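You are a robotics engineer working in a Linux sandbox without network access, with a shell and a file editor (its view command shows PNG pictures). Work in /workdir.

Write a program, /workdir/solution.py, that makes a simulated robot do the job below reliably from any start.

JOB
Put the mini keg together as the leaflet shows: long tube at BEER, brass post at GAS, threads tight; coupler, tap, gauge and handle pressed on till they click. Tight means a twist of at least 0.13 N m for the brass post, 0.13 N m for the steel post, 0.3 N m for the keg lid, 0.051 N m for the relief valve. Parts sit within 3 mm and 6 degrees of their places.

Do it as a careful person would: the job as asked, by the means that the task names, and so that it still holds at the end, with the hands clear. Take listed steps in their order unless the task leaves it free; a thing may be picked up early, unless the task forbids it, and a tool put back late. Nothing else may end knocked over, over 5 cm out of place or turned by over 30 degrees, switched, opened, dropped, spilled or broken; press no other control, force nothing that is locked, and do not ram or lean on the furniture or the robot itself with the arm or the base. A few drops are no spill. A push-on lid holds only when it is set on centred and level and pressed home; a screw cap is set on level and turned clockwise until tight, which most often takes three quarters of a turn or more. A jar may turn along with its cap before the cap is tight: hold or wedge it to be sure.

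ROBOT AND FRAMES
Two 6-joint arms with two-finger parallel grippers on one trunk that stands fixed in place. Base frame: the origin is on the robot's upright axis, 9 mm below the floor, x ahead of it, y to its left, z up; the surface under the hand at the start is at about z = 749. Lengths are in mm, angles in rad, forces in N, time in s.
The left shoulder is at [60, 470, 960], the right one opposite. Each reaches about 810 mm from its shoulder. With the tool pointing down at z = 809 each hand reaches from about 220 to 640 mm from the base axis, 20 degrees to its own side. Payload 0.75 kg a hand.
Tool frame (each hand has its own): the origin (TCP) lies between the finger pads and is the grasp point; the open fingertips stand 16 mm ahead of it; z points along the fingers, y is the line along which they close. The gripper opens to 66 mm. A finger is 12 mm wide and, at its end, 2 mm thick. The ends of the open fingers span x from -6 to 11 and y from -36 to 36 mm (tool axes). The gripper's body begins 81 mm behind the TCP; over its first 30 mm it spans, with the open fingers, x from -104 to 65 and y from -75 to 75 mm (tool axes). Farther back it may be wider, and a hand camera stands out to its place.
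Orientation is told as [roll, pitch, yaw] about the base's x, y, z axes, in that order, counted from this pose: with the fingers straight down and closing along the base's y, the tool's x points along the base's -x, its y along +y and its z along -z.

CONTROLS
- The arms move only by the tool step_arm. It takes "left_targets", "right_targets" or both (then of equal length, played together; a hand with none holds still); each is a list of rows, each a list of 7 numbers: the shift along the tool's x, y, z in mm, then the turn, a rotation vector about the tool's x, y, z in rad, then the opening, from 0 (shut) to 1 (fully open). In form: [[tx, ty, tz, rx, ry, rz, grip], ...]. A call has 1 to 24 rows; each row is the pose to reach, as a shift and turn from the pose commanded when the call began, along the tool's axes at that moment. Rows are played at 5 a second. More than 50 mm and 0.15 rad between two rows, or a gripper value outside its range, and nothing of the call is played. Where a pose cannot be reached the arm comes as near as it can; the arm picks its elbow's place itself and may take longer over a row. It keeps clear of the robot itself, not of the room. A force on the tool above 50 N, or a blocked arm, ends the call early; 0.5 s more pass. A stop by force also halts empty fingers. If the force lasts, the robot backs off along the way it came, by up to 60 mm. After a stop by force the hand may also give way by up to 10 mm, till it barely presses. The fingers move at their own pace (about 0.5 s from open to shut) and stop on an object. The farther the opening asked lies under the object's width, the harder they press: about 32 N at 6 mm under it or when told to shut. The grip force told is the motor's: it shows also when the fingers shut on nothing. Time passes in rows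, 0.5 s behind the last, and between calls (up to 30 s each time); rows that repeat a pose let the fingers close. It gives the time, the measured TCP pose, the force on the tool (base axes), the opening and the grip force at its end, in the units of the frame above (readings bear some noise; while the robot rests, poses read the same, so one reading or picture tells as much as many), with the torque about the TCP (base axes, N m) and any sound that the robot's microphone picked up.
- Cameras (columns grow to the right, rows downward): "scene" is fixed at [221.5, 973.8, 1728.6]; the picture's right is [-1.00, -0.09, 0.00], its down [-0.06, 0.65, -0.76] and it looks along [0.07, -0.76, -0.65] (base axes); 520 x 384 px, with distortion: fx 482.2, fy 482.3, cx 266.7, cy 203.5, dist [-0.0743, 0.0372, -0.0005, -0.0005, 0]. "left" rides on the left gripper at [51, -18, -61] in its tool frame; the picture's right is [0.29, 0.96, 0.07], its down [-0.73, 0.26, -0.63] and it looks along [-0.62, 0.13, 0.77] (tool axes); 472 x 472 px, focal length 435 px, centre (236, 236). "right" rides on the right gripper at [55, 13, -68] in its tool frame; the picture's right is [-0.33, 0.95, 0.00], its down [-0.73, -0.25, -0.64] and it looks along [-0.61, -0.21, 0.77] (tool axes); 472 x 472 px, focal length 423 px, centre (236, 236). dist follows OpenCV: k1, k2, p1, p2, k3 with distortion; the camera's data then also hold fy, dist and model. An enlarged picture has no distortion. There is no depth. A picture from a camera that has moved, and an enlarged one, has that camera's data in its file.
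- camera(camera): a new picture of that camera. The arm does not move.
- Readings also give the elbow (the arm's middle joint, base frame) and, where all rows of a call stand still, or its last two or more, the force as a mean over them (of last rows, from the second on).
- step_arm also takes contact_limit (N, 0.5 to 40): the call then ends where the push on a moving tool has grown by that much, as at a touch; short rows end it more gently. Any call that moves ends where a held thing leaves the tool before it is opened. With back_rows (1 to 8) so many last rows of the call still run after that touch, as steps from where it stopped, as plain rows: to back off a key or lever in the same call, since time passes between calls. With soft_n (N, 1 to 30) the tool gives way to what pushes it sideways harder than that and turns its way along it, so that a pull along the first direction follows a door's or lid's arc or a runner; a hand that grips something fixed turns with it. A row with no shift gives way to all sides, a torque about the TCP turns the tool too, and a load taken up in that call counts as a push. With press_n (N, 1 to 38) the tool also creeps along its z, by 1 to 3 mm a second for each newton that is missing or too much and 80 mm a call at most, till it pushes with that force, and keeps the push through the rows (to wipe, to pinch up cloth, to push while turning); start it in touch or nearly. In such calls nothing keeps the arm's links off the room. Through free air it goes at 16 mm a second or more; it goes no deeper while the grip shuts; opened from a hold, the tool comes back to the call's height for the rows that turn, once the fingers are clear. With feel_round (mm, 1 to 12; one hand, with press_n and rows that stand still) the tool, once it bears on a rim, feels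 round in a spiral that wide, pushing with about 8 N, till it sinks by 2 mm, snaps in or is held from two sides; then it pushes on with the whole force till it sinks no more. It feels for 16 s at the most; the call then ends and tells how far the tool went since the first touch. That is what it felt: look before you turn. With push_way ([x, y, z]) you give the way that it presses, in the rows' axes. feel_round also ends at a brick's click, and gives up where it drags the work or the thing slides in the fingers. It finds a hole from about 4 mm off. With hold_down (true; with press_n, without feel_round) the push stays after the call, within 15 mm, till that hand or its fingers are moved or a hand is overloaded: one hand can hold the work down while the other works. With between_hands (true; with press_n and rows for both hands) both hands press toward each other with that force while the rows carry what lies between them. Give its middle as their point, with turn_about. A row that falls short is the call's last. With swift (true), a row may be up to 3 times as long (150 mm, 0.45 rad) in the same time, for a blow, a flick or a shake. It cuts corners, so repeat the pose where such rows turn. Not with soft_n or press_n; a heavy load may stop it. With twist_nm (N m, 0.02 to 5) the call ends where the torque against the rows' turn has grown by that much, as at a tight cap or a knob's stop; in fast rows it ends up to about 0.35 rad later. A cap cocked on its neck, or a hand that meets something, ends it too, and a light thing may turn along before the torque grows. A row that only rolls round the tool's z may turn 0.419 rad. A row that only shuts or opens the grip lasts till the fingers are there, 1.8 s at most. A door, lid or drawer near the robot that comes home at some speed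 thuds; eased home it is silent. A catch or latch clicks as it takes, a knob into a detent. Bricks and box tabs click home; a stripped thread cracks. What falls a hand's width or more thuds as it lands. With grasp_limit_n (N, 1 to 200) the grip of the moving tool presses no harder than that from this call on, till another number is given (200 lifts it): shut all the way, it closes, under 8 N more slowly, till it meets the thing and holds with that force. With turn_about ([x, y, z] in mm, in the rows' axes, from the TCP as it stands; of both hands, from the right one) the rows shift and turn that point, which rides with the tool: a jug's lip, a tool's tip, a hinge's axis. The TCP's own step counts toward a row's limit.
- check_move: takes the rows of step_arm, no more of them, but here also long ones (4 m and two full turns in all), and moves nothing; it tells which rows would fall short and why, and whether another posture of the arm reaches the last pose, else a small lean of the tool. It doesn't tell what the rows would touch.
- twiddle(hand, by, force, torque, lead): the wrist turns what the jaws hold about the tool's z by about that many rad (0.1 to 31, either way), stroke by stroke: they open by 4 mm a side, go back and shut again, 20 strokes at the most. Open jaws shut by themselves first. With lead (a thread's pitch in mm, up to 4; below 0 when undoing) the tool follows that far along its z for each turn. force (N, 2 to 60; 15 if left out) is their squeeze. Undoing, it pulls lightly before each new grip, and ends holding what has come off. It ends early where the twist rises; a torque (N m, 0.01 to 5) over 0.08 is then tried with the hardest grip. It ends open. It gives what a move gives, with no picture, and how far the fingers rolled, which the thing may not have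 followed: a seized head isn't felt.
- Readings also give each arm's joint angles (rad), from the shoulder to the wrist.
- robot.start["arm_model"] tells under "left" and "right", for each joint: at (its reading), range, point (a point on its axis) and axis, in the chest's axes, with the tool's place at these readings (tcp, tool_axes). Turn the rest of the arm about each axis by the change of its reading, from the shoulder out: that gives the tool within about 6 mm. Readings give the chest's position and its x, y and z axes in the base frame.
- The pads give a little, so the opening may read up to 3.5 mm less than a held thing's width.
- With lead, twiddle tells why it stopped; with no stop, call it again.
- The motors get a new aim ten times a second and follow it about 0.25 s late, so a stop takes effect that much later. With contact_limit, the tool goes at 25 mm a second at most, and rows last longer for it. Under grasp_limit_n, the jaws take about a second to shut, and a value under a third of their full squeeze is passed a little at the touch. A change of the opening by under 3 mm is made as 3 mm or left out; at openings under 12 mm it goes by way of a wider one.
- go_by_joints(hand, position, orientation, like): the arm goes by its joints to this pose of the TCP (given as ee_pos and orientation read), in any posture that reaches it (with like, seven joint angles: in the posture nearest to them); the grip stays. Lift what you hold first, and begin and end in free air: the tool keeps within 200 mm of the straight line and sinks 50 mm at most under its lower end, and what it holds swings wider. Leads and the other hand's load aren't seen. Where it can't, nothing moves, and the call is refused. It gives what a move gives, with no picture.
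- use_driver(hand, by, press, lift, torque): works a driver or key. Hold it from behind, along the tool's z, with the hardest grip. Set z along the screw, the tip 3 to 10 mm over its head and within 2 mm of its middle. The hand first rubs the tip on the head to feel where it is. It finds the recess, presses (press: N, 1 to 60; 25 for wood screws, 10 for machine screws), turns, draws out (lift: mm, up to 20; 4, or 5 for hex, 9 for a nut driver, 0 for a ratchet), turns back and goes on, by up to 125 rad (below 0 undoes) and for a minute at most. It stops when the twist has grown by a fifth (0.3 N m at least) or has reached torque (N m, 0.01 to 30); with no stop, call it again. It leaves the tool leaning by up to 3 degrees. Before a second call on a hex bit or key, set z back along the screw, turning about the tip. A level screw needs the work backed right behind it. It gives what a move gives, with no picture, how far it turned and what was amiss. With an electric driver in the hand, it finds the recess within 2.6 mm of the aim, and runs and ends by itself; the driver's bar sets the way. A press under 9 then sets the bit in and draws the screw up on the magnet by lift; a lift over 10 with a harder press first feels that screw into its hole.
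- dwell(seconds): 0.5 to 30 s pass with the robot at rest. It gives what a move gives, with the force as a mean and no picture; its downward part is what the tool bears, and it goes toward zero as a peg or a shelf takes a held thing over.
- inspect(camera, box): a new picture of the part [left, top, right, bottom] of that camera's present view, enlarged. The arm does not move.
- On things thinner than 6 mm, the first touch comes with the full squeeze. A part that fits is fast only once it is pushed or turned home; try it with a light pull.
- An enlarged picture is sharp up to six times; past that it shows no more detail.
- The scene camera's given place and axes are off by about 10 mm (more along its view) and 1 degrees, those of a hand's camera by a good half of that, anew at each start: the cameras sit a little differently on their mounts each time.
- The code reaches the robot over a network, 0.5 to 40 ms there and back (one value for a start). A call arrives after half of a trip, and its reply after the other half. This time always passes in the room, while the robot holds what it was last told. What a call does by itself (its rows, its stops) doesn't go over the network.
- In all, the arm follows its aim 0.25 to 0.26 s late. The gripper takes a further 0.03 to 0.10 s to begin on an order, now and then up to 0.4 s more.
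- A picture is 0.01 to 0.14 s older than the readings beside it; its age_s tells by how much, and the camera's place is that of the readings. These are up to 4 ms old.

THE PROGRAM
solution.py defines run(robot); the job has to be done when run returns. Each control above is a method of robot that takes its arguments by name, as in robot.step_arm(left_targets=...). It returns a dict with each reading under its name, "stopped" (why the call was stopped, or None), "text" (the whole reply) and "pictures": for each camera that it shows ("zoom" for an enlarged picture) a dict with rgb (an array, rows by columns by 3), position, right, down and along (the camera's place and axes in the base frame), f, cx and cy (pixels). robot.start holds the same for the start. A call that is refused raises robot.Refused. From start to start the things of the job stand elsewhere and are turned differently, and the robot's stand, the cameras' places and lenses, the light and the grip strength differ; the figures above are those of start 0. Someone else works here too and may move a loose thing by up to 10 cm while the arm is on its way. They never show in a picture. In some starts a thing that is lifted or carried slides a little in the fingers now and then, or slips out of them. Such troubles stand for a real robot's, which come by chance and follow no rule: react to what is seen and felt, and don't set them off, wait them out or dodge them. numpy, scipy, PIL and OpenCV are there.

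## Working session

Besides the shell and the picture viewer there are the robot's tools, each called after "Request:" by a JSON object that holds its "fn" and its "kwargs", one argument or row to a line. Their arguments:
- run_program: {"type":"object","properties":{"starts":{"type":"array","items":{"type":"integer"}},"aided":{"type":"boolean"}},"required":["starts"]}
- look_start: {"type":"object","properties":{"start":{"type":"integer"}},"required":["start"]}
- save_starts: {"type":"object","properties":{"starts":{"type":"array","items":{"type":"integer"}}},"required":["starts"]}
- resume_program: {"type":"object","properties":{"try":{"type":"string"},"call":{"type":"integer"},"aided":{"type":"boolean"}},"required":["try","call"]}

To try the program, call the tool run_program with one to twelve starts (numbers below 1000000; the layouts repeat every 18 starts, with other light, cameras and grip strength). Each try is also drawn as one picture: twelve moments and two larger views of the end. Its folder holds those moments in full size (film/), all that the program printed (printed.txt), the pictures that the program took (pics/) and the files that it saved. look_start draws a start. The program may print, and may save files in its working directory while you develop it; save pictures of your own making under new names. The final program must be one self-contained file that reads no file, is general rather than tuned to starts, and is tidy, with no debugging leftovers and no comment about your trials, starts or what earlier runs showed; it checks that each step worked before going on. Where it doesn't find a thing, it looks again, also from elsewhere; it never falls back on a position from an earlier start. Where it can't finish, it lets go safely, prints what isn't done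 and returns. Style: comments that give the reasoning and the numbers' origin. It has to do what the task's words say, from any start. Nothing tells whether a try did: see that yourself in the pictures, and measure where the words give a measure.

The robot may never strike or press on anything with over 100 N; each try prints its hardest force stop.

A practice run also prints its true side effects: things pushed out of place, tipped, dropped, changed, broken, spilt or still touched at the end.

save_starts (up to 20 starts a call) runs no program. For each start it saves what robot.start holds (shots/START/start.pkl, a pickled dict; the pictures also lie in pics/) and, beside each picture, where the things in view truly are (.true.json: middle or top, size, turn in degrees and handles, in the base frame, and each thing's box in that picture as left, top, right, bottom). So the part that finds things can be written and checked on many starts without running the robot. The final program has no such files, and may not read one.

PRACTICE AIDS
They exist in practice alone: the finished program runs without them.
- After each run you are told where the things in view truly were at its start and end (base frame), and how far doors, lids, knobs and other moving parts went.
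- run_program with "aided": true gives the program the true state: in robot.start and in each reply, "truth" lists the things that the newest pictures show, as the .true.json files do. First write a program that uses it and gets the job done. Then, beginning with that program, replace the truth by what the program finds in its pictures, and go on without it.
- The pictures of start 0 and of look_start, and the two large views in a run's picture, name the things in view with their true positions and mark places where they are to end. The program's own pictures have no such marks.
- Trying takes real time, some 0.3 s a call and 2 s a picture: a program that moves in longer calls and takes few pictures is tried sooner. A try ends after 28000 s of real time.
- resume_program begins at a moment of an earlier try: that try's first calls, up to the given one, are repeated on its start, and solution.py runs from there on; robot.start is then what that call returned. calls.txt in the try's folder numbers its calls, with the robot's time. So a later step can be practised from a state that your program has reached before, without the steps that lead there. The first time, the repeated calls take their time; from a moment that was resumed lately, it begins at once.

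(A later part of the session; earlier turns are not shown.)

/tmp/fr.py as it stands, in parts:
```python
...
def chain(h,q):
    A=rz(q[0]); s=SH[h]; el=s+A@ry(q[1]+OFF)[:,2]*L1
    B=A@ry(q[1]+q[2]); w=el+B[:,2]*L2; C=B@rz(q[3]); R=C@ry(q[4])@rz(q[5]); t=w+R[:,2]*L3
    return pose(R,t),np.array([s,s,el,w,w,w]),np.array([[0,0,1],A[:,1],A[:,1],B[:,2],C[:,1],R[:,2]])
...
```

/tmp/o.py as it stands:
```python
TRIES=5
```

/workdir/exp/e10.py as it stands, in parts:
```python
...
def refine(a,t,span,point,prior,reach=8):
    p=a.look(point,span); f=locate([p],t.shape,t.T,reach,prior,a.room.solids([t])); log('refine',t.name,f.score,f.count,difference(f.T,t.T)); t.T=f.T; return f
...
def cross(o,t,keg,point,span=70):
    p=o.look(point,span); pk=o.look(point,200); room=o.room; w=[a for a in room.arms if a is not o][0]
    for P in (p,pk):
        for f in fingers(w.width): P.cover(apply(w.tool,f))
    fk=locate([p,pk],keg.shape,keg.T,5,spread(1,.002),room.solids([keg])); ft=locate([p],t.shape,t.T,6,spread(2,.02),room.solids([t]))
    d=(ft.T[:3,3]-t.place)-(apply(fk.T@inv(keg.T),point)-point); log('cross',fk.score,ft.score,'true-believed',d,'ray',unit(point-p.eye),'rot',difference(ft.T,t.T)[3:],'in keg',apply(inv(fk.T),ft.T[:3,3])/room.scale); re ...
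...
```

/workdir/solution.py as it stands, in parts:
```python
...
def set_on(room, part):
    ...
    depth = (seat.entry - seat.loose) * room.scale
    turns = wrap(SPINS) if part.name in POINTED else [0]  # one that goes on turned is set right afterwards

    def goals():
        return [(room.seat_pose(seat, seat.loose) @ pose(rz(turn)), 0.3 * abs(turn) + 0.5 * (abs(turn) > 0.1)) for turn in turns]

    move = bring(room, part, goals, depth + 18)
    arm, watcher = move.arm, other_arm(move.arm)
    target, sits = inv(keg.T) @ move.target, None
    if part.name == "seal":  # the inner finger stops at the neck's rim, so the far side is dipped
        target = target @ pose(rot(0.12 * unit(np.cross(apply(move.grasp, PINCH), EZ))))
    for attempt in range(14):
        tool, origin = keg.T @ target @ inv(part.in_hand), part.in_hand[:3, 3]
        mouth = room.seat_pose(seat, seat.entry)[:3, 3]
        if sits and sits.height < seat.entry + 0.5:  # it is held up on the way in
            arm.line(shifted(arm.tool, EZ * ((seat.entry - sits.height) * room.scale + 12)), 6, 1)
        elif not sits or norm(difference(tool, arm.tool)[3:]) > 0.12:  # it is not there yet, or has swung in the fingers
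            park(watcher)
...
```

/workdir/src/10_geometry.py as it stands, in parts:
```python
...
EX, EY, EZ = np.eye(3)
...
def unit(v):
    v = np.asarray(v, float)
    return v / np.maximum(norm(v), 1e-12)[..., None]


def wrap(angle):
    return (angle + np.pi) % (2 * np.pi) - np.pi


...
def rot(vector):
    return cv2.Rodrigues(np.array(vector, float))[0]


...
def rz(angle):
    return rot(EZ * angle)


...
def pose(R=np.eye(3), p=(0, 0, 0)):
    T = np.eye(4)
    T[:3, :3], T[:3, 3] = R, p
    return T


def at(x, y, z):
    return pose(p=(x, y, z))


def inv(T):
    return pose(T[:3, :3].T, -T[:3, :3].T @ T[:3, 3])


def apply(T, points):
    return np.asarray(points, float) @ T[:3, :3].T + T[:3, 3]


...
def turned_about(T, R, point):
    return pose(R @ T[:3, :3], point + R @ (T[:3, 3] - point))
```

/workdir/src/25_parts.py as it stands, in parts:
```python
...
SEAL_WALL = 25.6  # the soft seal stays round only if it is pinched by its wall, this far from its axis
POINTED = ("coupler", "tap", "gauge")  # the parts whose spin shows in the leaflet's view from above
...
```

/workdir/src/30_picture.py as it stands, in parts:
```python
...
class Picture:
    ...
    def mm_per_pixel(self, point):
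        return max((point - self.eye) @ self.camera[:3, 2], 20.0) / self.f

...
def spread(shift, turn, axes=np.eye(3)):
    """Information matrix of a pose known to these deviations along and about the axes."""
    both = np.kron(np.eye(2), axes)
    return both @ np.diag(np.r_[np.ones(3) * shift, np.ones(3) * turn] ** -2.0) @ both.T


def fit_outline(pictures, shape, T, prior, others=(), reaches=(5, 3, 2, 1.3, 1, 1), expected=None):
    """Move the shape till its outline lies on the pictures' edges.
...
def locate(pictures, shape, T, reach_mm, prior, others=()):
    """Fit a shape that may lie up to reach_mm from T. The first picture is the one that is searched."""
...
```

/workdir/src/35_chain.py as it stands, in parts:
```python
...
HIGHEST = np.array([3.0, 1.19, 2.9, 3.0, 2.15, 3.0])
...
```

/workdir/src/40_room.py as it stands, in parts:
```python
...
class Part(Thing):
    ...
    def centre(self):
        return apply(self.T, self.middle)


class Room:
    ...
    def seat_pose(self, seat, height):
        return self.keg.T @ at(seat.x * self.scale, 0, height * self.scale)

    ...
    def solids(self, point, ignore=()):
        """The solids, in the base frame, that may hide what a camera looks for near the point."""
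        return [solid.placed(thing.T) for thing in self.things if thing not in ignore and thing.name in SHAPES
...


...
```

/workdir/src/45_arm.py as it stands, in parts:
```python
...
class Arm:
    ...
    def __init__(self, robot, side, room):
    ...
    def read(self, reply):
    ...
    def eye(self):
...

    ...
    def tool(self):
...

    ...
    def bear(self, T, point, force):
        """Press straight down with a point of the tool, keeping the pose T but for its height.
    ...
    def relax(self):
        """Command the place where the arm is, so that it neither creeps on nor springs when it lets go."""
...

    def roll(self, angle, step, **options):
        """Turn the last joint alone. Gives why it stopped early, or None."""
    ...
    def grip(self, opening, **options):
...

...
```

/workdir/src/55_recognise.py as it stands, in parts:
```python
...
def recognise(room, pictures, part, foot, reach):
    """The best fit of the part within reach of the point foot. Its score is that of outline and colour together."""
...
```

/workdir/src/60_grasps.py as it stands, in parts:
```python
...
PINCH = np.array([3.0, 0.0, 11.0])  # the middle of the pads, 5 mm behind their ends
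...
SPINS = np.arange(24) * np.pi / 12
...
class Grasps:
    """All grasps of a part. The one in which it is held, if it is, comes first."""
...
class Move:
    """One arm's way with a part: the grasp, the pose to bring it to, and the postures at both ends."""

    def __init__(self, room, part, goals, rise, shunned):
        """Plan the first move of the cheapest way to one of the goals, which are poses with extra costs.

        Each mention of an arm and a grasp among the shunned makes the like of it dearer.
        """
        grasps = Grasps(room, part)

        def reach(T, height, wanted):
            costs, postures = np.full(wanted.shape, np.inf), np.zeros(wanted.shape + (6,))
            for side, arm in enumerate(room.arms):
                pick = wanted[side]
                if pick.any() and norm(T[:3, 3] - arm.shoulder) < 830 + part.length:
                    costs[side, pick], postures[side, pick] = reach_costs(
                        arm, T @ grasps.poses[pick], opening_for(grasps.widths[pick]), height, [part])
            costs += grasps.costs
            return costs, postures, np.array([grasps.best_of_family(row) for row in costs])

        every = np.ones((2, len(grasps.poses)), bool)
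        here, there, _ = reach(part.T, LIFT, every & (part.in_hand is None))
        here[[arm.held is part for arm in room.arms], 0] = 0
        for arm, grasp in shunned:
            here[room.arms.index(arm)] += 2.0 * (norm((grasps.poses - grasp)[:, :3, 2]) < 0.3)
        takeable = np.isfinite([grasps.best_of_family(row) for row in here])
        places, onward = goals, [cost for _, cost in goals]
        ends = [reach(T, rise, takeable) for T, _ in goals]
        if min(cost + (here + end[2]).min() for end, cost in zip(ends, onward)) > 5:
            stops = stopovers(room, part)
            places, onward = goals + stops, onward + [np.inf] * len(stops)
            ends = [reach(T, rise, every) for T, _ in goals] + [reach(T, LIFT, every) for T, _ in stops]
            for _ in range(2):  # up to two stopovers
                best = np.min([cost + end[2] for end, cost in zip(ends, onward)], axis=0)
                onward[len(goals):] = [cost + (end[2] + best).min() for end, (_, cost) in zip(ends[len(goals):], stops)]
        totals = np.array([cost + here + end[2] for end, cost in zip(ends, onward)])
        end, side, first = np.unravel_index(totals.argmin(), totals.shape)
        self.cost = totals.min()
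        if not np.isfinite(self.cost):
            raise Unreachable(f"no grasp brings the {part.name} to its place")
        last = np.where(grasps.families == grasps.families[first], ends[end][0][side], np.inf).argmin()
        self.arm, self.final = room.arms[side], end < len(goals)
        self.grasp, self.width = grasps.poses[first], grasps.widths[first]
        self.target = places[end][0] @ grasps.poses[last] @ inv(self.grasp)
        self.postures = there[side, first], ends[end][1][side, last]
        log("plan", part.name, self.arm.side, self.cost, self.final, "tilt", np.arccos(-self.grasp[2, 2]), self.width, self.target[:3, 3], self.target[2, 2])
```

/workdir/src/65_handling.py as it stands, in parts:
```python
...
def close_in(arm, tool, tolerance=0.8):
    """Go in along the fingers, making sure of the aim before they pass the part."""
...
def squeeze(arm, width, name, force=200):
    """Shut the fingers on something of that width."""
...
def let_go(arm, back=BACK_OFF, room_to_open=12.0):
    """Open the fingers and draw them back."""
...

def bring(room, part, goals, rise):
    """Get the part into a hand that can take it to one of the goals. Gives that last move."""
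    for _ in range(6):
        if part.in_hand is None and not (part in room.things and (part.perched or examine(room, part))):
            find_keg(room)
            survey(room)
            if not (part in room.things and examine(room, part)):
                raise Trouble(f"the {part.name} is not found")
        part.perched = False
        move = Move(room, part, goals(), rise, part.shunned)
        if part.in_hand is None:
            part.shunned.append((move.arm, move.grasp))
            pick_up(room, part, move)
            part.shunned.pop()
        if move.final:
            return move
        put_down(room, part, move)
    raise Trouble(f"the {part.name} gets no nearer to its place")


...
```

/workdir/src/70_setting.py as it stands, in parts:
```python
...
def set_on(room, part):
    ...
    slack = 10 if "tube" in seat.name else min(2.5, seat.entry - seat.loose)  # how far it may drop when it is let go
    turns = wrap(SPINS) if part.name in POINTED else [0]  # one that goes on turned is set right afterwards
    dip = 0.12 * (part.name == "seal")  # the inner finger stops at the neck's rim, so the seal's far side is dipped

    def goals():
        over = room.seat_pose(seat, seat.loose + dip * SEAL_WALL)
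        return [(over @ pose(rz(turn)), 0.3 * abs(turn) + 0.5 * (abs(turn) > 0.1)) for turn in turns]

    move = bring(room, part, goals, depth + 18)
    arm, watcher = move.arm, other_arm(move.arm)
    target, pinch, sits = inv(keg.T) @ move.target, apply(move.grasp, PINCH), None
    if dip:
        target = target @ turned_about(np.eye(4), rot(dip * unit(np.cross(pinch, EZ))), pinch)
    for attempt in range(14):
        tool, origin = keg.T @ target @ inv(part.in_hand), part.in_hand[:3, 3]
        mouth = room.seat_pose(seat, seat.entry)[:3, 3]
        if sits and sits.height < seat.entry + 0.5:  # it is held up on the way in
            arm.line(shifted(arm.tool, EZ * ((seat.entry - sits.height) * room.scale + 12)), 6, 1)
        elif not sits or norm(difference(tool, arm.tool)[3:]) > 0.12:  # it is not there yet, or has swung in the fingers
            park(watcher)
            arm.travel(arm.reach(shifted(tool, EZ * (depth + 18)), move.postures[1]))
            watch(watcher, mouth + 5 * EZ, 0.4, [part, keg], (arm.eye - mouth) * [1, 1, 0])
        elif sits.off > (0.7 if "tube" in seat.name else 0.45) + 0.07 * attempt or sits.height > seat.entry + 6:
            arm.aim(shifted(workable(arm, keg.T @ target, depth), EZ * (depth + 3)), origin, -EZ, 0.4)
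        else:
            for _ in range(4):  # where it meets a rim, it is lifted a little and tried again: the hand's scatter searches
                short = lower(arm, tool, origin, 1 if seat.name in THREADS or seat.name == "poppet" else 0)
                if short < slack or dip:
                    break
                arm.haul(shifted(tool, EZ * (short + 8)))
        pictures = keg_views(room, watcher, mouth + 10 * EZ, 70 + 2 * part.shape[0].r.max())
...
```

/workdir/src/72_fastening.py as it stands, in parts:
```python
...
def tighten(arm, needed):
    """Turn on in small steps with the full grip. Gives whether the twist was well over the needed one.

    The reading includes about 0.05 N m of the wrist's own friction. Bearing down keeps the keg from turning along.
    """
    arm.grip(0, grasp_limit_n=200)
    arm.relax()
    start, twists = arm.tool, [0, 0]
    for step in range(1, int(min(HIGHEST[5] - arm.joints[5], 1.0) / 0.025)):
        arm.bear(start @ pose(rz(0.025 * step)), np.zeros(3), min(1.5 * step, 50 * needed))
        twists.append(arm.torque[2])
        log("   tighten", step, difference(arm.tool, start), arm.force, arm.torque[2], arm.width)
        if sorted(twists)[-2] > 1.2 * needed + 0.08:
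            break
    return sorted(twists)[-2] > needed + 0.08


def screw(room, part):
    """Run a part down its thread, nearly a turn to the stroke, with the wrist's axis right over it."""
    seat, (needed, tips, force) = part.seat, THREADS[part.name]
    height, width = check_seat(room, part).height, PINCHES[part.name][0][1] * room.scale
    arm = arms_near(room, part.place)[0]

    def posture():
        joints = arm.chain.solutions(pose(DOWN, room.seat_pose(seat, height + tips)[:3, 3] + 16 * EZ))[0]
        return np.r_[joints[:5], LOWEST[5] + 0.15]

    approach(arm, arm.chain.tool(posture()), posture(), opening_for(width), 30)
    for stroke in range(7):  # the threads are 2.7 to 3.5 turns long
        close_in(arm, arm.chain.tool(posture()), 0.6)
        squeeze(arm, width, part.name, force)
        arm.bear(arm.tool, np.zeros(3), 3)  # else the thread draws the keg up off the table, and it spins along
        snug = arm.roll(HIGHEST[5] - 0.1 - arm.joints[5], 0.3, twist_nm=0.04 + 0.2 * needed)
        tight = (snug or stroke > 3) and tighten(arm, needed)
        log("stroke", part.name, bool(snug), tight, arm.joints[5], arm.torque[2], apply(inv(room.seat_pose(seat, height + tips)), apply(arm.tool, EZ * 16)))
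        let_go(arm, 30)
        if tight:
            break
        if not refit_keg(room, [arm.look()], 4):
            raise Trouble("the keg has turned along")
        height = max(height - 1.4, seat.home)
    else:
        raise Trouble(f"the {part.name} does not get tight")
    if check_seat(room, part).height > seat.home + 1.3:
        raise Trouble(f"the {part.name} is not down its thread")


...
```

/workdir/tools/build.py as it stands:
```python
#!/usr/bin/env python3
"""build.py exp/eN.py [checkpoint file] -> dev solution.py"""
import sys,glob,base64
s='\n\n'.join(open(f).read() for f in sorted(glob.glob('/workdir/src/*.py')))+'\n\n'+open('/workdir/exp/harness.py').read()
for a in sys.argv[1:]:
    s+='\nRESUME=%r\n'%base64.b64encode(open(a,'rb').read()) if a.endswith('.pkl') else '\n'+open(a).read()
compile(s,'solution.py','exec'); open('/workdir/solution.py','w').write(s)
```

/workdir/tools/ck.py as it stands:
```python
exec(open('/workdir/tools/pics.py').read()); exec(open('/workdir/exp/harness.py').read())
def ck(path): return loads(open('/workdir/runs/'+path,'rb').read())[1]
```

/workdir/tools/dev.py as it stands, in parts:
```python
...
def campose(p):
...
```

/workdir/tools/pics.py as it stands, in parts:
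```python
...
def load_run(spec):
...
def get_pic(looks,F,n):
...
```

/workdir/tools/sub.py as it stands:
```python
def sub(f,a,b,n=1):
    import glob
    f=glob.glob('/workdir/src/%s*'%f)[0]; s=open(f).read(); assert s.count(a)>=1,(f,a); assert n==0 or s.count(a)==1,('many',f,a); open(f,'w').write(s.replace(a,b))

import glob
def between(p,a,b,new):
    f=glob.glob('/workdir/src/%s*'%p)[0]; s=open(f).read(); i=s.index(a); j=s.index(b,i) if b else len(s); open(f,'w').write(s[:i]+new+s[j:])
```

```bash
cd /workdir && cat > /tmp/e.py <<'E'
exec(open('tools/sub.py').read())
sub('72','''    arm.grip(0, grasp_limit_n=200)
    arm.relax()
    start, twists = arm.tool, [0, 0]
    for step in range(1, int(min(HIGHEST[5] - arm.joints[5], 1.0) / 0.025)):
        arm.bear(start @ pose(rz(0.025 * step)), np.zeros(3), min(1.5 * step, 50 * needed))
''','''    arm.relax()
    start, twists = arm.tool, [0, 0]
    for step in range(1, 40):
        arm.bear(start @ turned_about(np.eye(4), rz(0.025 * step), PINCH), PINCH, min(1.5 * step, 50 * needed))
''')
between('72','''    for stroke in range(7):''','''        let_go(arm, 30)
''','''    snug = False
    for stroke in range(9):
        # The pads' middle is beside the wrist's axis; for the last twist it is they that are centred.
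        close_in(arm, arm.chain.tool(posture()) @ at(-PINCH[0] * snug, 0, 0), 0.6)
        squeeze(arm, width, part.name, 200 if snug else force)
        if snug:
            snug, tight = False, tighten(arm, needed)
        else:
            arm.bear(arm.tool, np.zeros(3), 3)  # else the thread draws the keg up off the table, and it spins along
            stopped = arm.roll(HIGHEST[5] - 0.1 - arm.joints[5], 0.3, twist_nm=0.04 + 0.2 * needed)
            snug, tight = bool(stopped) or stroke > 3, False  # the threads are 2.7 to 3.5 turns long
        log("stroke", part.name, snug, tight, arm.joints[5], arm.torque[2], apply(inv(room.seat_pose(seat, height + tips)), apply(arm.tool, EZ * 16)))
''')
E
python3 /tmp/e.py; sed -n 18,56p src/72_fastening.py; cat > /tmp/a.py <<'E'
exec(open('/workdir/tools/ck2.py').read())
for s in (20,24,25,31,32,33,34,35,36):
    room=ck('041_start%d/ck_p5.pkl'%s); out=[]
    log=lambda *a:None
    for part in room.parts[6:]:
        seat=part.seat; turns = wrap(SPINS) if part.name in POINTED else [0]
        over = room.seat_pose(seat, seat.loose + 0.12*(part.name=='seal') * SEAL_WALL)
        try:
            m=Move(room,part,[(over @ pose(rz(turn)), 0.3 * abs(turn) + 0.5 * (abs(turn) > 0.1)) for turn in turns],(seat.entry-seat.loose)*room.scale+18,[]); out.append('%s %s%.1f%s'%(part.name,m.arm.side[0],m.cost,'' if m.final else '*'))
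        except Trouble: out.append(part.name+' NONE')
        part.T=room.seat_pose(seat,seat.home); room.fitted.append(part)
    print(s,out)
E
cp /tmp/a.py tools/plan5.py; python3 /tmp/a.py
```

```text
def screw(room, part):
    """Run a part down its thread, nearly a turn to the stroke, with the wrist's axis right over it."""
    seat, (needed, tips, force) = part.seat, THREADS[part.name]
    height, width = check_seat(room, part).height, PINCHES[part.name][0][1] * room.scale
    arm = arms_near(room, part.place)[0]

    def posture():
        joints = arm.chain.solutions(pose(DOWN, room.seat_pose(seat, height + tips)[:3, 3] + 16 * EZ))[0]
        return np.r_[joints[:5], LOWEST[5] + 0.15]

    approach(arm, arm.chain.tool(posture()), posture(), opening_for(width), 30)
    snug = False
    for stroke in range(9):
        # The pads' middle is beside the wrist's axis; for the last twist it is they that are centred.
        close_in(arm, arm.chain.tool(posture()) @ at(-PINCH[0] * snug, 0, 0), 0.6)
        squeeze(arm, width, part.name, 200 if snug else force)
        if snug:
            snug, tight = False, tighten(arm, needed)
        else:
            arm.bear(arm.tool, np.zeros(3), 3)  # else the thread draws the keg up off the table, and it spins along
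            stopped = arm.roll(HIGHEST[5] - 0.1 - arm.joints[5], 0.3, twist_nm=0.04 + 0.2 * needed)
            snug, tight = bool(stopped) or stroke > 3, False  # the threads are 2.7 to 3.5 turns long
        log("stroke", part.name, snug, tight, arm.joints[5], arm.torque[2], apply(inv(room.seat_pose(seat, height + tips)), apply(arm.tool, EZ * 16)))
        let_go(arm, 30)
        if tight:
            break
        if not refit_keg(room, [arm.look()], 4):
            raise Trouble("the keg has turned along")
        height = max(height - 1.4, seat.home)
    else:
        raise Trouble(f"the {part.name} does not get tight")
    if check_seat(room, part).height > seat.home + 1.3:
        raise Trouble(f"the {part.name} is not down its thread")


def push(room, part, top, opening, headings):
    """Set the fingertips on the top of a part. Gives the arm, its pose and the point of it that touches.
20 ['seal r2.4', 'lid l3.0', 'valve r1.9', 'coupler r5.2*', 'tap r2.0', 'gauge l3.5', 'handle r1.8']
24 ['seal r2.0', 'lid l2.6', 'valve l2.3', 'coupler r3.0', 'tap r2.5', 'gauge r3.5', 'handle r1.6']
25 ['seal r2.5', 'lid l2.1', 'valve l3.2', 'coupler l3.7', 'tap r1.5', 'gauge r6.5', 'handle r2.3']
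31 ['seal r2.1', 'lid l2.3', 'valve l4.7*', 'coupler r2.3', 'tap r1.5', 'gauge r3.6', 'handle r2.1']
32 ['seal r2.3', 'lid l3.1', 'valve l2.2', 'coupler r2.7', 'tap r4.1*', 'gauge r2.7', 'handle r6.0*']
33 ['seal r2.1', 'lid l2.8', 'valve l1.9', 'coupler l2.4', 'tap r2.2', 'gauge r3.6', 'handle r2.9']
34 ['seal r2.3', 'lid l2.3', 'valve l2.0', 'coupler r2.7', 'tap r2.9', 'gauge r2.5', 'handle r1.7']
35 ['seal r2.4', 'lid l3.3', 'valve l9.6*', 'coupler r3.3', 'tap r2.5', 'gauge r5.3', 'handle r1.7']
36 ['seal r2.2', 'lid l3.3', 'valve l2.2', 'coupler r2.7', 'tap r2.0', 'gauge r2.9', 'handle r1.7']
```

```bash
cd /workdir && grep CHECKPOINT runs/041_start25/log.txt | tail -1; python3 tools/build.py exp/job.py /tmp/o.py runs/041_start25/ck_p5.pkl
```

```text
#710 982 CHECKPOINT p5 710
```

Request:
{"fn": "resume_program", "kwargs": {
  "try": "041_start25",
  "call": 710,
  "aided": true
}}

```text
start 25: the program ran to its end; ended at 1286 s after 242 calls; force stops 0; side effects: none; picture: runs/042_start25/film.png
truly, at the start (base frame, mm): mini keg middle [319.0, 37.0, 825.0], turned -175.0 degrees; short gas tube middle [326.0, 323.0, 760.0], turned 88.0 degrees; poppet middle [557.0, 260.0, 775.0], turned 30.0 degrees; long dip tube middle [535.0, 376.0, 819.0], turned -54.0 degrees; poppet middle [568.0, 203.0, 775.0], turned -33.0 degrees; lid seal middle [486.0, -172.0, 757.0], turned -75.0 degrees; brass post middle [372.0, 235.0, 753.0], turned -105.0 degrees; gas coupler middle [567.0, 59.0, 749.0], turned 173.0 degrees; steel post middle [432.0, 257.0, 747.0], turned -74.0 degrees; beer tap middle [317.0, -357.0, 746.0], turned 78.0 degrees; keg lid middle [316.0, 408.0, 748.0], turned -104.0 degrees; relief valve middle [324.0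, 239.0, 745.0], turned -104.0 degrees; pressure gauge middle [415.0, -196.0, 745.0], turned -71.0 degrees; tap handle middle [420.0, -135.0, 746.0], turned -7.0 degrees; tube rack middle [552.0, 287.0, 751.0], turned -79.0 degrees; drying board middle [505.0, -244.0, 746.0], turned -75.0 degrees
truly, at the end (base frame, mm): mini keg middle [316.0, 39.0, 825.0], turned -177.0 degrees; short gas tube middle [386.0, 42.0, 885.0], turned 85.0 degrees; poppet middle [246.0, 34.0, 918.0], turned -11.0 degrees; poppet middle [387.0, 42.0, 918.0], turned -57.0 degrees; lid seal middle [294.0, -151.0, 738.0], turned -43.0 degrees; brass post middle [386.0, 43.0, 916.0], turned 119.0 degrees; gas coupler middle [567.0, 59.0, 749.0], turned 173.0 degrees; steel post middle [245.0, 35.0, 916.0], turned -152.0 degrees; beer tap middle [317.0, -357.0, 746.0], turned 78.0 degrees; keg lid middle [316.0, 408.0, 748.0], turned -104.0 degrees; relief valve middle [324.0, 239.0, 745.0], turned -104.0 degrees; pressure gauge middle [415.0, -196.0, 745.0], turned -71.0 degrees; tube rack middle [549.0, 288.0, 751.0], turned -78.0 degrees; drying board middle [505.0, -244.0, 746.0], turned -75.0 degrees
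GAVE UP the seal does not go on seal
calls 952 clock 1285.6 cpu 47 wall 289
```

```bash
cd /workdir; tools/L 042 25 710 960 | grep -v "keg 0\|aim" | head -60
```

```text
#710 ===== seal
#710 stand [290. 60. 895.67] 0.0 0.60 1.33 []
#715 examine seal 0.09 [0.53 0.11 0.72] [2.09 0.21 -0.07] [-0.02 0.00 1.]
#745 holder rack [0. 0.85 0.85 0.37 0.37 0.08 0.08 0.08 0.08] [548.20 291.34 734.05] -1.36
#745 holder board [0. 0.31 0.30 0.55 0.70 0.07 0.07 0.21 0.20] [507.34 -239.99 734.97] -1.30
#750 SPOT [529.9, 376.9, 734.0] 7
#754 SPOT [542.1, 319.9, 734.0] 7
#758 SPOT [554.3, 262.8, 734.1] 7
#762 SPOT [566.5, 205.8, 734.1] 7
#767 SPOT [488.0, -168.6, 735.0] 36
#767 seal 0.41 [0.75 0.46 0.83] 428.76 [488.27 -168.80 756.24]
#767 found seal 0.41 [488.27 -168.80 756.24] [-0.00 0.01 1.]
#773 examine seal 0.56 [0.61 0.61 0.89] [-0.09 0.98 0.15] [-0.00 -0.00 1.]
#773 plan seal right 2.50 True tilt 0.0 5.04 [315.74 41.09 916.49] 1.0
#778 relook 0.74 150.28 [0.07 0.19 -0.18 0.00 0.00 -0.]
#783 in [-0.42 -0.53 -0.05]
#785 squeeze seal 5.2 5.04 [-0.2 -0.19 -0.01]
#786 TROUBLE the right arm does not reach the work 
#791 plan seal right 1.42 True tilt 0.00 5.2 [316.06 40.99 916.49] 1.0
#792 TROUBLE the right arm does not reach the work 
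#795 plan seal right 1.42 True tilt 0.00 5.2 [316.23 40.96 916.49] 1.0
#796 TROUBLE the right arm does not reach the work 
#799 plan seal right 1.48 True tilt 0.00 5.2 [550. -500. 734.64] 1.0
#803 in hand 0.54 241.73 0.90 [-2.25 -0.64 -6.06 -0.18 0.16 0.03] [-171.87 496.60 -119.77]
#803 TROUBLE the seal has slid too far in the fingers 
#808 plan seal right 0.85 True tilt 0.23 5.2 [315.94 41.02 916.49] 1.0
#815 in hand 0.61 322.80 0.85 [-0.62 0.41 0.76 -0.00 0.01 0.01] [1.53 -0.08 37.91]
#815 sits [3.71 37.91 0.13 2.37]
#823 in hand 0.59 324.58 0.86 [-0.61 -0.15 1.06 0.00 0.00 0.01] [0.64 0.92 24.36]
#823 sits [1.71 24.36 0.12 2.36]
#831 in hand 0.60 324.47 0.85 [-0.34 -0.29 0.03 -0.00 0.00 0.00] [0.30 0.48 23.71]
#831 sits [1.00 23.71 0.12 2.35]
#839 in hand 0.61 323.21 0.86 [0.94 0.41 0.08 0.00 -0.00 -0.02] [0.38 1.25 23.48]
#839 sits [1.78 23.48 0.11 2.34]
#847 in hand 0.65 323.22 0.85 [0.21 -0.35 -0.84 0. -0.00 -0.00] [0.49 0.58 22.77]
#847 sits [1.07 22.77 0.11 2.34]
#857 in hand 0.63 324.82 0.86 [-0.33 0.07 0.27 0.00 -0. 0.00] [-0.13 1.28 23.57]
#857 sits [1.72 23.57 0.12 2.36]
#867 in hand 0.64 322.79 0.86 [0.09 -0.04 0.13 -0.00 0.00 -0.00] [0.78 1.05 23.89]
#867 sits [1.84 23.89 0.11 2.35]
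#875 in hand 0.65 324.64 0.87 [-0.51 0.04 0.58 0.00 0.00 0.01] [0.69 0.89 24.06]
#875 sits [1.66 24.06 0.11 2.37]
#889 in hand 0.66 326.23 0.87 [0.72 0.13 -1.00 -0.00 -0.00 -0.01] [0.40 0.97 22.81]
#889 sits [1.42 22.81 0.12 2.34]
#897 in hand 0.64 322.61 0.87 [-0.57 -0.15 0.78 -0.00 0.00 0.01] [0.42 0.98 24.35]
#897 sits [1.66 24.35 0.12 2.36]
#905 in hand 0.64 326.75 0.84 [0.73 0.08 -0.96 0. -0.00 -0.01] [0.97 0.82 22.72]
#905 sits [1.64 22.72 0.11 2.34]
#913 in hand 0.65 323.93 0.87 [-0.53 0.01 0.71 0. 0.00 0.01] [0.46 1.24 24.17]
#913 sits [1.91 24.17 0.12 2.36]
#925 in hand 0.61 324.89 0.86 [-0.04 -0.36 -0.30 -0.00 0.00 -0.00] [0.87 0.95 23.77]
#925 sits [1.82 23.77 0.12 2.35]
#933 in hand 0.65 324.31 0.86 [0.14 0.25 -0.11 0.00 -0.00 -0.] [0.50 0.99 23.91]
#933 sits [1.61 23.91 0.11 2.36]
#933 TROUBLE the seal does not go on 
#934 plan seal right 8.72 True tilt 0.24 5.2 [296.75 -148.36 742.20] 0.96
#939 in hand 0.59 251.51 0.88 [0.29 0.42 -0.42 0.00 -0.01 -0.00] [27.70 166.54 -109.88]
#942 lower [0.07 -0.25 4.02] 3.61 [0.3 0.7 0.6]
#943 lower [-0.01 -0.24 0.42] 0.0 [0.9 0.8 2.]
#944 lower [0.08 -0.14 -1.77] -2.0 [1. 1.3 2.2]
```

```bash
cd /workdir && cat src/55_recognise.py | sed -n 1,85p; grep -h "examine seal" runs/04[12]*/log.txt | awk '{print $5,$6,$7,$8,$9}' | tr '\n' ';' | cut -c1-1500;  python3 tools/pics.py 042:25 4 380 713 715 771 773
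```

```text
# ---------------------------------------------------------------------------
# Telling which part lies at a spot, and how.
# ---------------------------------------------------------------------------
LIKELY, SURE = 0.27, 0.38


def sample(image, pixels):
    index = np.clip(np.round(pixels), 0, np.array(image.shape[1::-1]) - 1).astype(int)
    return image[index[..., 1], index[..., 0]]


def hue(logs):
    """Red against green and green against blue, which light and shade leave alone."""
    return -np.diff(logs, axis=-1)


def ramp(value, start, end):
    return np.clip((value - start) / (end - start), 0, 1)


def colour_match(pictures, part, T, others):
    """The share of the part's visible surface that has its colour."""
    pick = slice(None, None, len(part.skin) // 300 + 1)
    points, normals, names = part.skin[pick] + 0.2 * part.normals[pick], part.normals[pick], part.colours[pick]
    matches, weights = [0.8], [0.3]  # the benefit of the doubt, for a standing steel tube that only mirrors the table
    for picture in pictures:
        eye, pixels = apply(inv(T), picture.eye), picture.project(apply(T, points))
        logs = sample(picture.logs, pixels)
        red, yellow = hue(logs).T
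        facing = (unit(eye - points) * normals).sum(1)
        # A surface that mirrors the ceiling is lighter than one that mirrors the table, and only there is steel plain.
        mirrored = (2 * facing[:, None] * normals - unit(eye - points)) @ T[2, :3]
        light = logs[:, 1] - np.median(picture.logs[::8, ::8, 1]) - 0.45 * mirrored
        plain = ramp(np.hypot(red, yellow) + 0.1 * mirrored, 0.42, 0.24)
        likeness = {"red": ramp(red, 0.4, 0.65), "blue": ramp(-red - yellow, 0.3, 0.55), "wood": ramp(red, 0.22, 0.34),
                    "brass": ramp(yellow, 0.2, 0.48) * ramp(red, 0.7, 0.5), "steel": plain, "white": plain * ramp(light, -0.3, 0),
                    "grey": plain * ramp(light, -0.6, 0), "black": plain * ramp(light, 0.1, -0.5)}
        telling = (facing > 0.3) & (names != "hole") & ((names != "steel") | (mirrored > 0.1)) & picture.shows(pixels)
        telling[telling] = unhidden(points[telling], eye, part.shape) & unhidden(apply(T, points[telling]), picture.eye, others)
        for name in set(names[telling]):
            matches.append(likeness[name][telling & (names == name)].mean())
            weights.append(np.sum(telling & (names == name)) ** 0.5)  # so a small patch of another colour still counts
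    return np.average(matches, weights=weights)


def resting_places(room, part, foot, reach):
    """The part's resting poses near the point foot, each with the heights that it may have there."""
    tops = {0.0}
    for holder in room.holders:
        tops |= {block.corners[0, 2] for block in holder.shape
                 if isinstance(block, Block) and block.distance(apply(inv(holder.T), foot)) < reach}
    for rest in part.rests:
        upright = rest[2, 2] > 0.99
        heights = set() if upright and part.name in TOPPLY else set(tops)
        if upright and part.name in RACKED and max(tops) > 25:
            heights.add(RACKED[part.name] * room.scale)
        turn = 2 * np.pi if part.name in POINTED or abs(rest[2, 2]) < 0.99 else 1.0 if "post" in part.name else 0.01
        for yaw in np.arange(0, turn, min(0.25, 11 / part.length)) if heights else ():
            yield pose(rz(yaw), foot) @ rest, sorted(heights)


def recognise(room, pictures, part, foot, reach):
    """The best fit of the part within reach of the point foot. Its score is that of outline and colour together."""
    others = room.solids(foot, [part])
    cells = [int(np.clip(2.2 / picture.mm_per_pixel(foot), 3, 9)) for picture in pictures]
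    steps = np.linspace(-reach, reach, int(reach * 1.5))
    offsets = np.array(list(itertools.product(steps, steps, [0])))
    starts = []
    for T, heights in resting_places(room, part, foot, reach):
        T, shifts = shifted(T, EZ * heights[0]), np.vstack([offsets + EZ * (height - heights[0]) for height in heights])
        middle, total = apply(T, part.middle), 0
        for picture, cell in zip(pictures, cells):
            slides = (picture.project(middle + shifts) - picture.project(middle)) / cell
            far = int(min(np.abs(slides).max() + 1, FARTHEST_SLIDE))
            total = total + sample(slide_scores(picture, part.shape, T, far, (), cell), slides + far) / len(pictures)
        starts.append((total.max(), shifted(T, shifts[total.argmax()])))
    starts = sorted(starts, key=lambda start: -start[0])[:10]
    starts = [(score * (0.3 + 0.7 * colour_match(pictures, part, T, others)), T) for score, T in starts]
    best = Fit(part.T)
    for score, T in sorted(starts, key=lambda start: -start[0])[:3]:
        if score > 0.2:
            fit = fit_outline(pictures, part.shape, T, spread([5, 5, 0.7], [0.03, 0.03, 0.2]), others, (7, 5, 3, 2, 1.3, 1, 1))
            fit.parts = score, fit.score, colour_match(pictures, part, fit.T, others)
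            fit.score *= (0.3 + 0.7 * colour_match(pictures, part, fit.T, others)) * ramp(fit.count, 15, 68)  # little in view tells little
            # The rack's brown sides and edges can pass for a part that would lie inside it.
0.503 [0.583 0.539 0.903] [-0.415;0.478 [0.668 0.536 0.847] [-0.016;0.471 [0.572 0.516 0.873] [-0.31;0.469 [0.648 0.533 0.829] [-0.052;0.491 [0.654 0.555 0.835] [;0.548 [0.617 0.591 0.896] [;0.58 [0.616 0.614 0.92 ];0.562 [0.664 0.599 0.913] [;0.563 [0.592 0.609 0.891] [-0.32;0.262 [0.573 0.318 0.751] [;0.541 [0.602 0.583 0.899] [-0.172;0.594 [0.576 0.633 0.911] [-0.556;0.597 [0.639 0.636 0.911] [-0.393;0.482 [0.576 0.521 0.893] [-3.944;0.53 [0.612 0.57 0.9 ];0.518 [0.6 0.562 0.89 ];0.561 [0.639 0.64 0.822] [-0.5;0.512 [0.611 0.579 0.834] [;0.537 [0.668 0.593 0.867] [;0.518 [0.688 0.565 0.882] [;0.531 [0.626 0.581 0.877] [-0.603;0.472 [0.594 0.509 0.897] [-0.235;0.561 [0.587 0.606 0.895] [0.553;0.582 [0.619 0.621 0.91 ];0.613 [0.635 0.653 0.912] [;0.578 [0.642 0.617 0.909] [-0.117;0.589 [0.674 0.616 0.937] [0.139;0.575 [0.656 0.608 0.922] [;0.544 [0.655 0.577 0.92 ];0.584 [0.628 0.617 0.924] [;0.611 [0.686 0.639 0.938] [;0.521 [0.61 0.592 0.83 ];0.572 [0.648 0.635 0.859] [-0.255;0.545 [0.66 0.612 0.843] [;0.531 [0.644 0.61 0.815] [;0.487 [0.604 0.553 0.83 ];0.502 [0.657 0.539 0.902] [-1.431;0.588 [0.724 0.624 0.917] [-0.329;0.576 [0.661 0.609 0.923] [;0.572 [0.667 0.608 0.916] [-0.096;0.609 [0.661 0.639 0.933] [-0.014;0.535 [0.626 0.586 0.876] [-0.257;0.51 [0.649 0.565 0.862] [;0.544 [0.646 0.589 0.889] [;0.53 [0.66 0.572 0.895] [-0.073;0.501 [0.651 0.552 0.867] [-0.42;0.095 [0.535 0.117 0.724] [;0.564 [0.612 0.61 0.891] [-0.09;
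3
```

View /tmp/m.png

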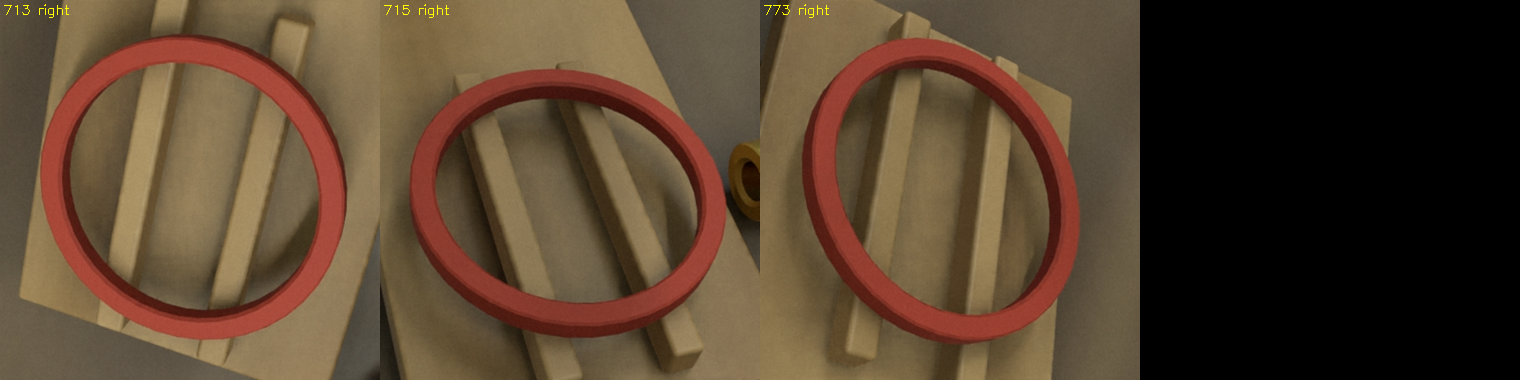

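```bash
cd /workdir && sed -n '/^def fit_outline/,/^def slide_scores/p' src/30_picture.py | head -60; sed -n '/^def locate/,$p' src/30_picture.py; cat > /tmp/a.py <<'E'
exec(open('/workdir/tools/ck2.py').read())
room=ck('041_start25/ck_p5.pkl'); d,C,looks,F=load_run('042:25'); P=[get_pic(looks,F,k) for k in (713,715)]
p=room.parts[6]; print(p.centre,[x.mm_per_pixel(p.centre) for x in P])
fit=recognise(room,P,p,np.r_[p.centre[:2],room.table],22); print(fit.score,fit.parts,fit.T[:3,3])
others=room.solids(p.centre,[p])
for Q in (P,P[:1],P[1:]):
    f=locate(Q,p.shape,fit.T,5,spread([5, 5, 0.7], [0.03, 0.03, 0.2]),others); print(f.score,f.T[:3,3],f.T[2,:3])
f=fit_outline(P,p.shape,fit.T,spread([5, 5, 0.7], [0.03, 0.03, 0.2]),others,(12,7,5,3,2,1.3,1,1)); print(f.score,f.T[:3,3])
E
python3 /tmp/a.py
```

```text
def fit_outline(pictures, shape, T, prior, others=(), reaches=(5, 3, 2, 1.3, 1, 1), expected=None):
    """Move the shape till its outline lies on the pictures' edges.

    The search narrows over the rounds (reaches, in pixels). The prior holds the
    pose near the expected one in the directions that the pictures leave open.
    """
    expected = T if expected is None else expected
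    result = Fit(T)
    for reach in reaches:
        rates, offsets, weights, total = [], [], [], 0.0
        for picture in pictures:
            points, pixels, normals, weight = picture.outline(shape(picture) if callable(shape) else shape, T, others)
            if len(points):
                offset, clarity = picture.nearest_edges(pixels, normals, reach)
                pull = picture.pull(points, normals)
                rates.append(np.c_[pull, np.cross(points - T[:3, 3], pull)])
                offsets.append(offset)
                weights.append(weight * clarity)
                total += weight.sum()
        if total < 5:
            return Fit(T)
        rates, offsets, weights = np.vstack(rates), np.concatenate(offsets), np.concatenate(weights)
        step, away = np.zeros(6), difference(T, expected)
        for width in (1.5 * reach, 0.8 * reach, 0.5 * reach):
            w = weights / (1 + ((offsets - rates @ step) / width) ** 2) ** 2
            information = rates.T @ (rates * w[:, None]) / reach ** 2
            step = np.linalg.solve(information + prior, rates.T @ (w * offsets) / reach ** 2 - prior @ away)
        T = nudged(T, step)
        score = weights @ np.exp(-0.5 * (offsets - rates @ step) ** 2) / total
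        result = Fit(T, score, total, information)
    return result


def slide_scores(picture, shape, T, reach, others, cell):
def locate(pictures, shape, T, reach_mm, prior, others=()):
    """Fit a shape that may lie up to reach_mm from T. The first picture is the one that is searched."""
    first, best = pictures[0], Fit(T)
    cell = int(np.clip(reach_mm / first.mm_per_pixel(T[:3, 3]) / 10, 3, 6))
    for _, shift in slide(first, shape(first) if callable(shape) else shape, T, reach_mm, others, cell, keep=2):
        start = shifted(T, first.camera[:3, :2] @ shift * first.mm_per_pixel(T[:3, 3]))
        for reaches in ((4, 3, 2, 1.3, 1, 1), (12, 9, 6, 4, 3, 2, 1.3, 1, 1)):
            best = max(best, fit_outline(pictures, shape, start, prior, others, reaches, T), key=lambda fit: fit.score)
    return best
[ 488.543 -168.525  756.243] [np.float64(0.15913153263140162), np.float64(0.15908057521586538)]
0.09474311300815592 (np.float64(0.5351283964054162), np.float64(0.1174303492894651), np.float64(0.7240037371869169)) [ 490.612 -168.302  753.509]
0.5956770810731424 [ 488.206 -168.204  753.71 ] [-0.001  0.003  1.   ]
0.7568475638938528 [ 488.207 -167.318  752.696] [-0.002 -0.011  1.   ]
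0.7950034666076111 [ 488.179 -168.553  753.262] [-0.    -0.003  1.   ]
0.5956331480474883 [ 488.206 -168.204  753.71 ]
```

```bash
cd /workdir && cat > /tmp/e.py <<'E'
exec(open('tools/sub.py').read())
sub('30','''def locate(pictures''','''def refine(pictures, shape, start, prior, others, expected=None):
    """The better of a narrow search, which keeps to the nearest edges, and a wide one."""
    return max((fit_outline(pictures, shape, start, prior, others, wide + (4, 3, 2, 1.3, 1, 1), expected)
                for wide in ((), (12, 9, 6))), key=lambda fit: fit.score)


def locate(pictures''')
sub('30','''        for reaches in ((4, 3, 2, 1.3, 1, 1), (12, 9, 6, 4, 3, 2, 1.3, 1, 1)):
            best = max(best, fit_outline(pictures, shape, start, prior, others, reaches, T), key=lambda fit: fit.score)
''','''        best = max(best, refine(pictures, shape, start, prior, others, T), key=lambda fit: fit.score)
''')
sub('55','''fit_outline(pictures, part.shape, T, spread([5, 5, 0.7], [0.03, 0.03, 0.2]), others, (7, 5, 3, 2, 1.3, 1, 1))''','''refine(pictures, part.shape, T, spread([5, 5, 0.7], [0.03, 0.03, 0.2]), others)''')
sub('60','''    def __init__(self, room, part, goals, rise, shunned):''','''    def __init__(self, room, part, goals, rise, dip):''')
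sub('60','''        Each mention of an arm and a grasp among the shunned makes the like of it dearer.
        """
        grasps = Grasps(room, part)

        def reach(T, height, wanted):
''','''        At the goals, the side that is away from the pinch hangs lower by the angle dip.
        """
        grasps = Grasps(room, part)
        dipped = np.array([pose(rot(dip * unit(np.cross(apply(T, PINCH), EZ)))) @ T if dip else T for T in grasps.poses])

        def reach(T, height, wanted, poses=grasps.poses):
''')
sub('60','''arm, T @ grasps.poses[pick], opening''','''arm, T @ poses[pick], opening''')
sub('60','''        for arm, grasp in shunned:''','''        for arm, grasp in part.shunned:''')
sub('60','''ends = [reach(T, rise, takeable) for''','''ends = [reach(T, rise, takeable, dipped) for''')
sub('60','''ends = [reach(T, rise, every) for''','''ends = [reach(T, rise, every, dipped) for''')
sub('60','''places[end][0] @ grasps.poses[last] @''','''places[end][0] @ (dipped if self.final else grasps.poses)[last] @''')
sub('65','''def bring(room, part, goals, rise):''','''def bring(room, part, goals, rise, dip=0.0):''')
sub('65','''rise, part.shunned)''','''rise, dip)''')
sub('70','''        over = room.seat_pose(seat, seat.loose + dip * SEAL_WALL)
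        return [(over @ pose(rz(turn)),''','''        return [(room.seat_pose(seat, seat.loose) @ pose(rz(turn)),''')
sub('70','''depth + 18)
    arm, watcher''','''depth + 18, dip)
    arm, watcher''')
between('70','''    target, pinch, sits =''','''    for attempt in range(14)''','''    target, sits = inv(keg.T) @ move.target, None
''')
sub('70','''sits.off > (0.7 if "tube" in seat.name else 0.45) + 0.07''','''sits.off > (0.7 if "tube" in seat.name else 0.45 + 5 * dip) + 0.07''')
E
python3 /tmp/e.py; sed -i 's/ + 0.12\*(part.name==.seal.) \* SEAL_WALL//; s/+18,\[\])/+18,0.12*(part.name=="seal"))/' tools/plan5.py; sed -i 's/for s in (20,24,25,31,32,33,34,35,36)/for s in (20,25,33)/' tools/plan5.py; python3 tools/plan5.py; python3 tools/build.py exp/job.py /tmp/o.py runs/041_start25/ck_p5.pkl
```

```text
20 ['seal r2.7', 'lid l3.0', 'valve r1.9', 'coupler r5.2*', 'tap r2.0', 'gauge l3.5', 'handle r1.8']
25 ['seal r3.7', 'lid l2.1', 'valve l3.2', 'coupler l3.7', 'tap r1.5', 'gauge r6.5', 'handle r2.3']
33 ['seal r2.2', 'lid l2.8', 'valve l1.9', 'coupler l2.4', 'tap r2.2', 'gauge r3.6', 'handle r2.9']
```

Request:
{"fn": "resume_program", "kwargs": {
  "try": "041_start25",
  "call": 710,
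  "aided": true
}}

```text
start 25: the program ran to its end; ended at 1908 s after 717 calls; force stops 0; side effects: none; picture: runs/043_start25/film.png
truly, at the start (base frame, mm): mini keg middle [319.0, 37.0, 825.0], turned -175.0 degrees; short gas tube middle [326.0, 323.0, 760.0], turned 88.0 degrees; poppet middle [557.0, 260.0, 775.0], turned 30.0 degrees; long dip tube middle [535.0, 376.0, 819.0], turned -54.0 degrees; poppet middle [568.0, 203.0, 775.0], turned -33.0 degrees; lid seal middle [486.0, -172.0, 757.0], turned -75.0 degrees; brass post middle [372.0, 235.0, 753.0], turned -105.0 degrees; gas coupler middle [567.0, 59.0, 749.0], turned 173.0 degrees; steel post middle [432.0, 257.0, 747.0], turned -74.0 degrees; beer tap middle [317.0, -357.0, 746.0], turned 78.0 degrees; keg lid middle [316.0, 408.0, 748.0], turned -104.0 degrees; relief valve middle [324.0, 239.0, 745.0], turned -104.0 degrees; pressure gauge middle [415.0, -196.0, 745.0], turned -71.0 degrees; tap handle middle [420.0, -135.0, 746.0], turned -7.0 degrees; tube rack middle [552.0, 287.0, 751.0], turned -79.0 degrees; drying board middle [505.0, -244.0, 746.0], turned -75.0 degrees
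truly, at the end (base frame, mm): mini keg middle [314.0, 48.0, 825.0], turned -179.0 degrees; poppet middle [243.0, 46.0, 918.0], turned -14.0 degrees; poppet middle [384.0, 48.0, 918.0], turned -60.0 degrees; lid seal middle [314.0, 48.0, 898.0], turned -90.0 degrees; brass post middle [384.0, 49.0, 916.0], turned 116.0 degrees; gas coupler middle [384.0, 57.0, 944.0], turned 180.0 degrees; steel post middle [243.0, 47.0, 916.0], turned -154.0 degrees; beer tap middle [243.0, 65.0, 944.0], turned -178.0 degrees; keg lid middle [314.0, 48.0, 914.0], turned 60.0 degrees; relief valve middle [314.0, 48.0, 934.0], turned -126.0 degrees; pressure gauge middle [384.0, 49.0, 992.0], turned -180.0 degrees; tap handle middle [243.0, 47.0, 997.0], turned -83.0 degrees; tube rack middle [549.0, 288.0, 751.0], turned -78.0 degrees; drying board middle [501.0, -239.0, 746.0], turned -74.0 degrees
DONE
calls 1427 clock 1908.4 cpu 99 wall 1131
```

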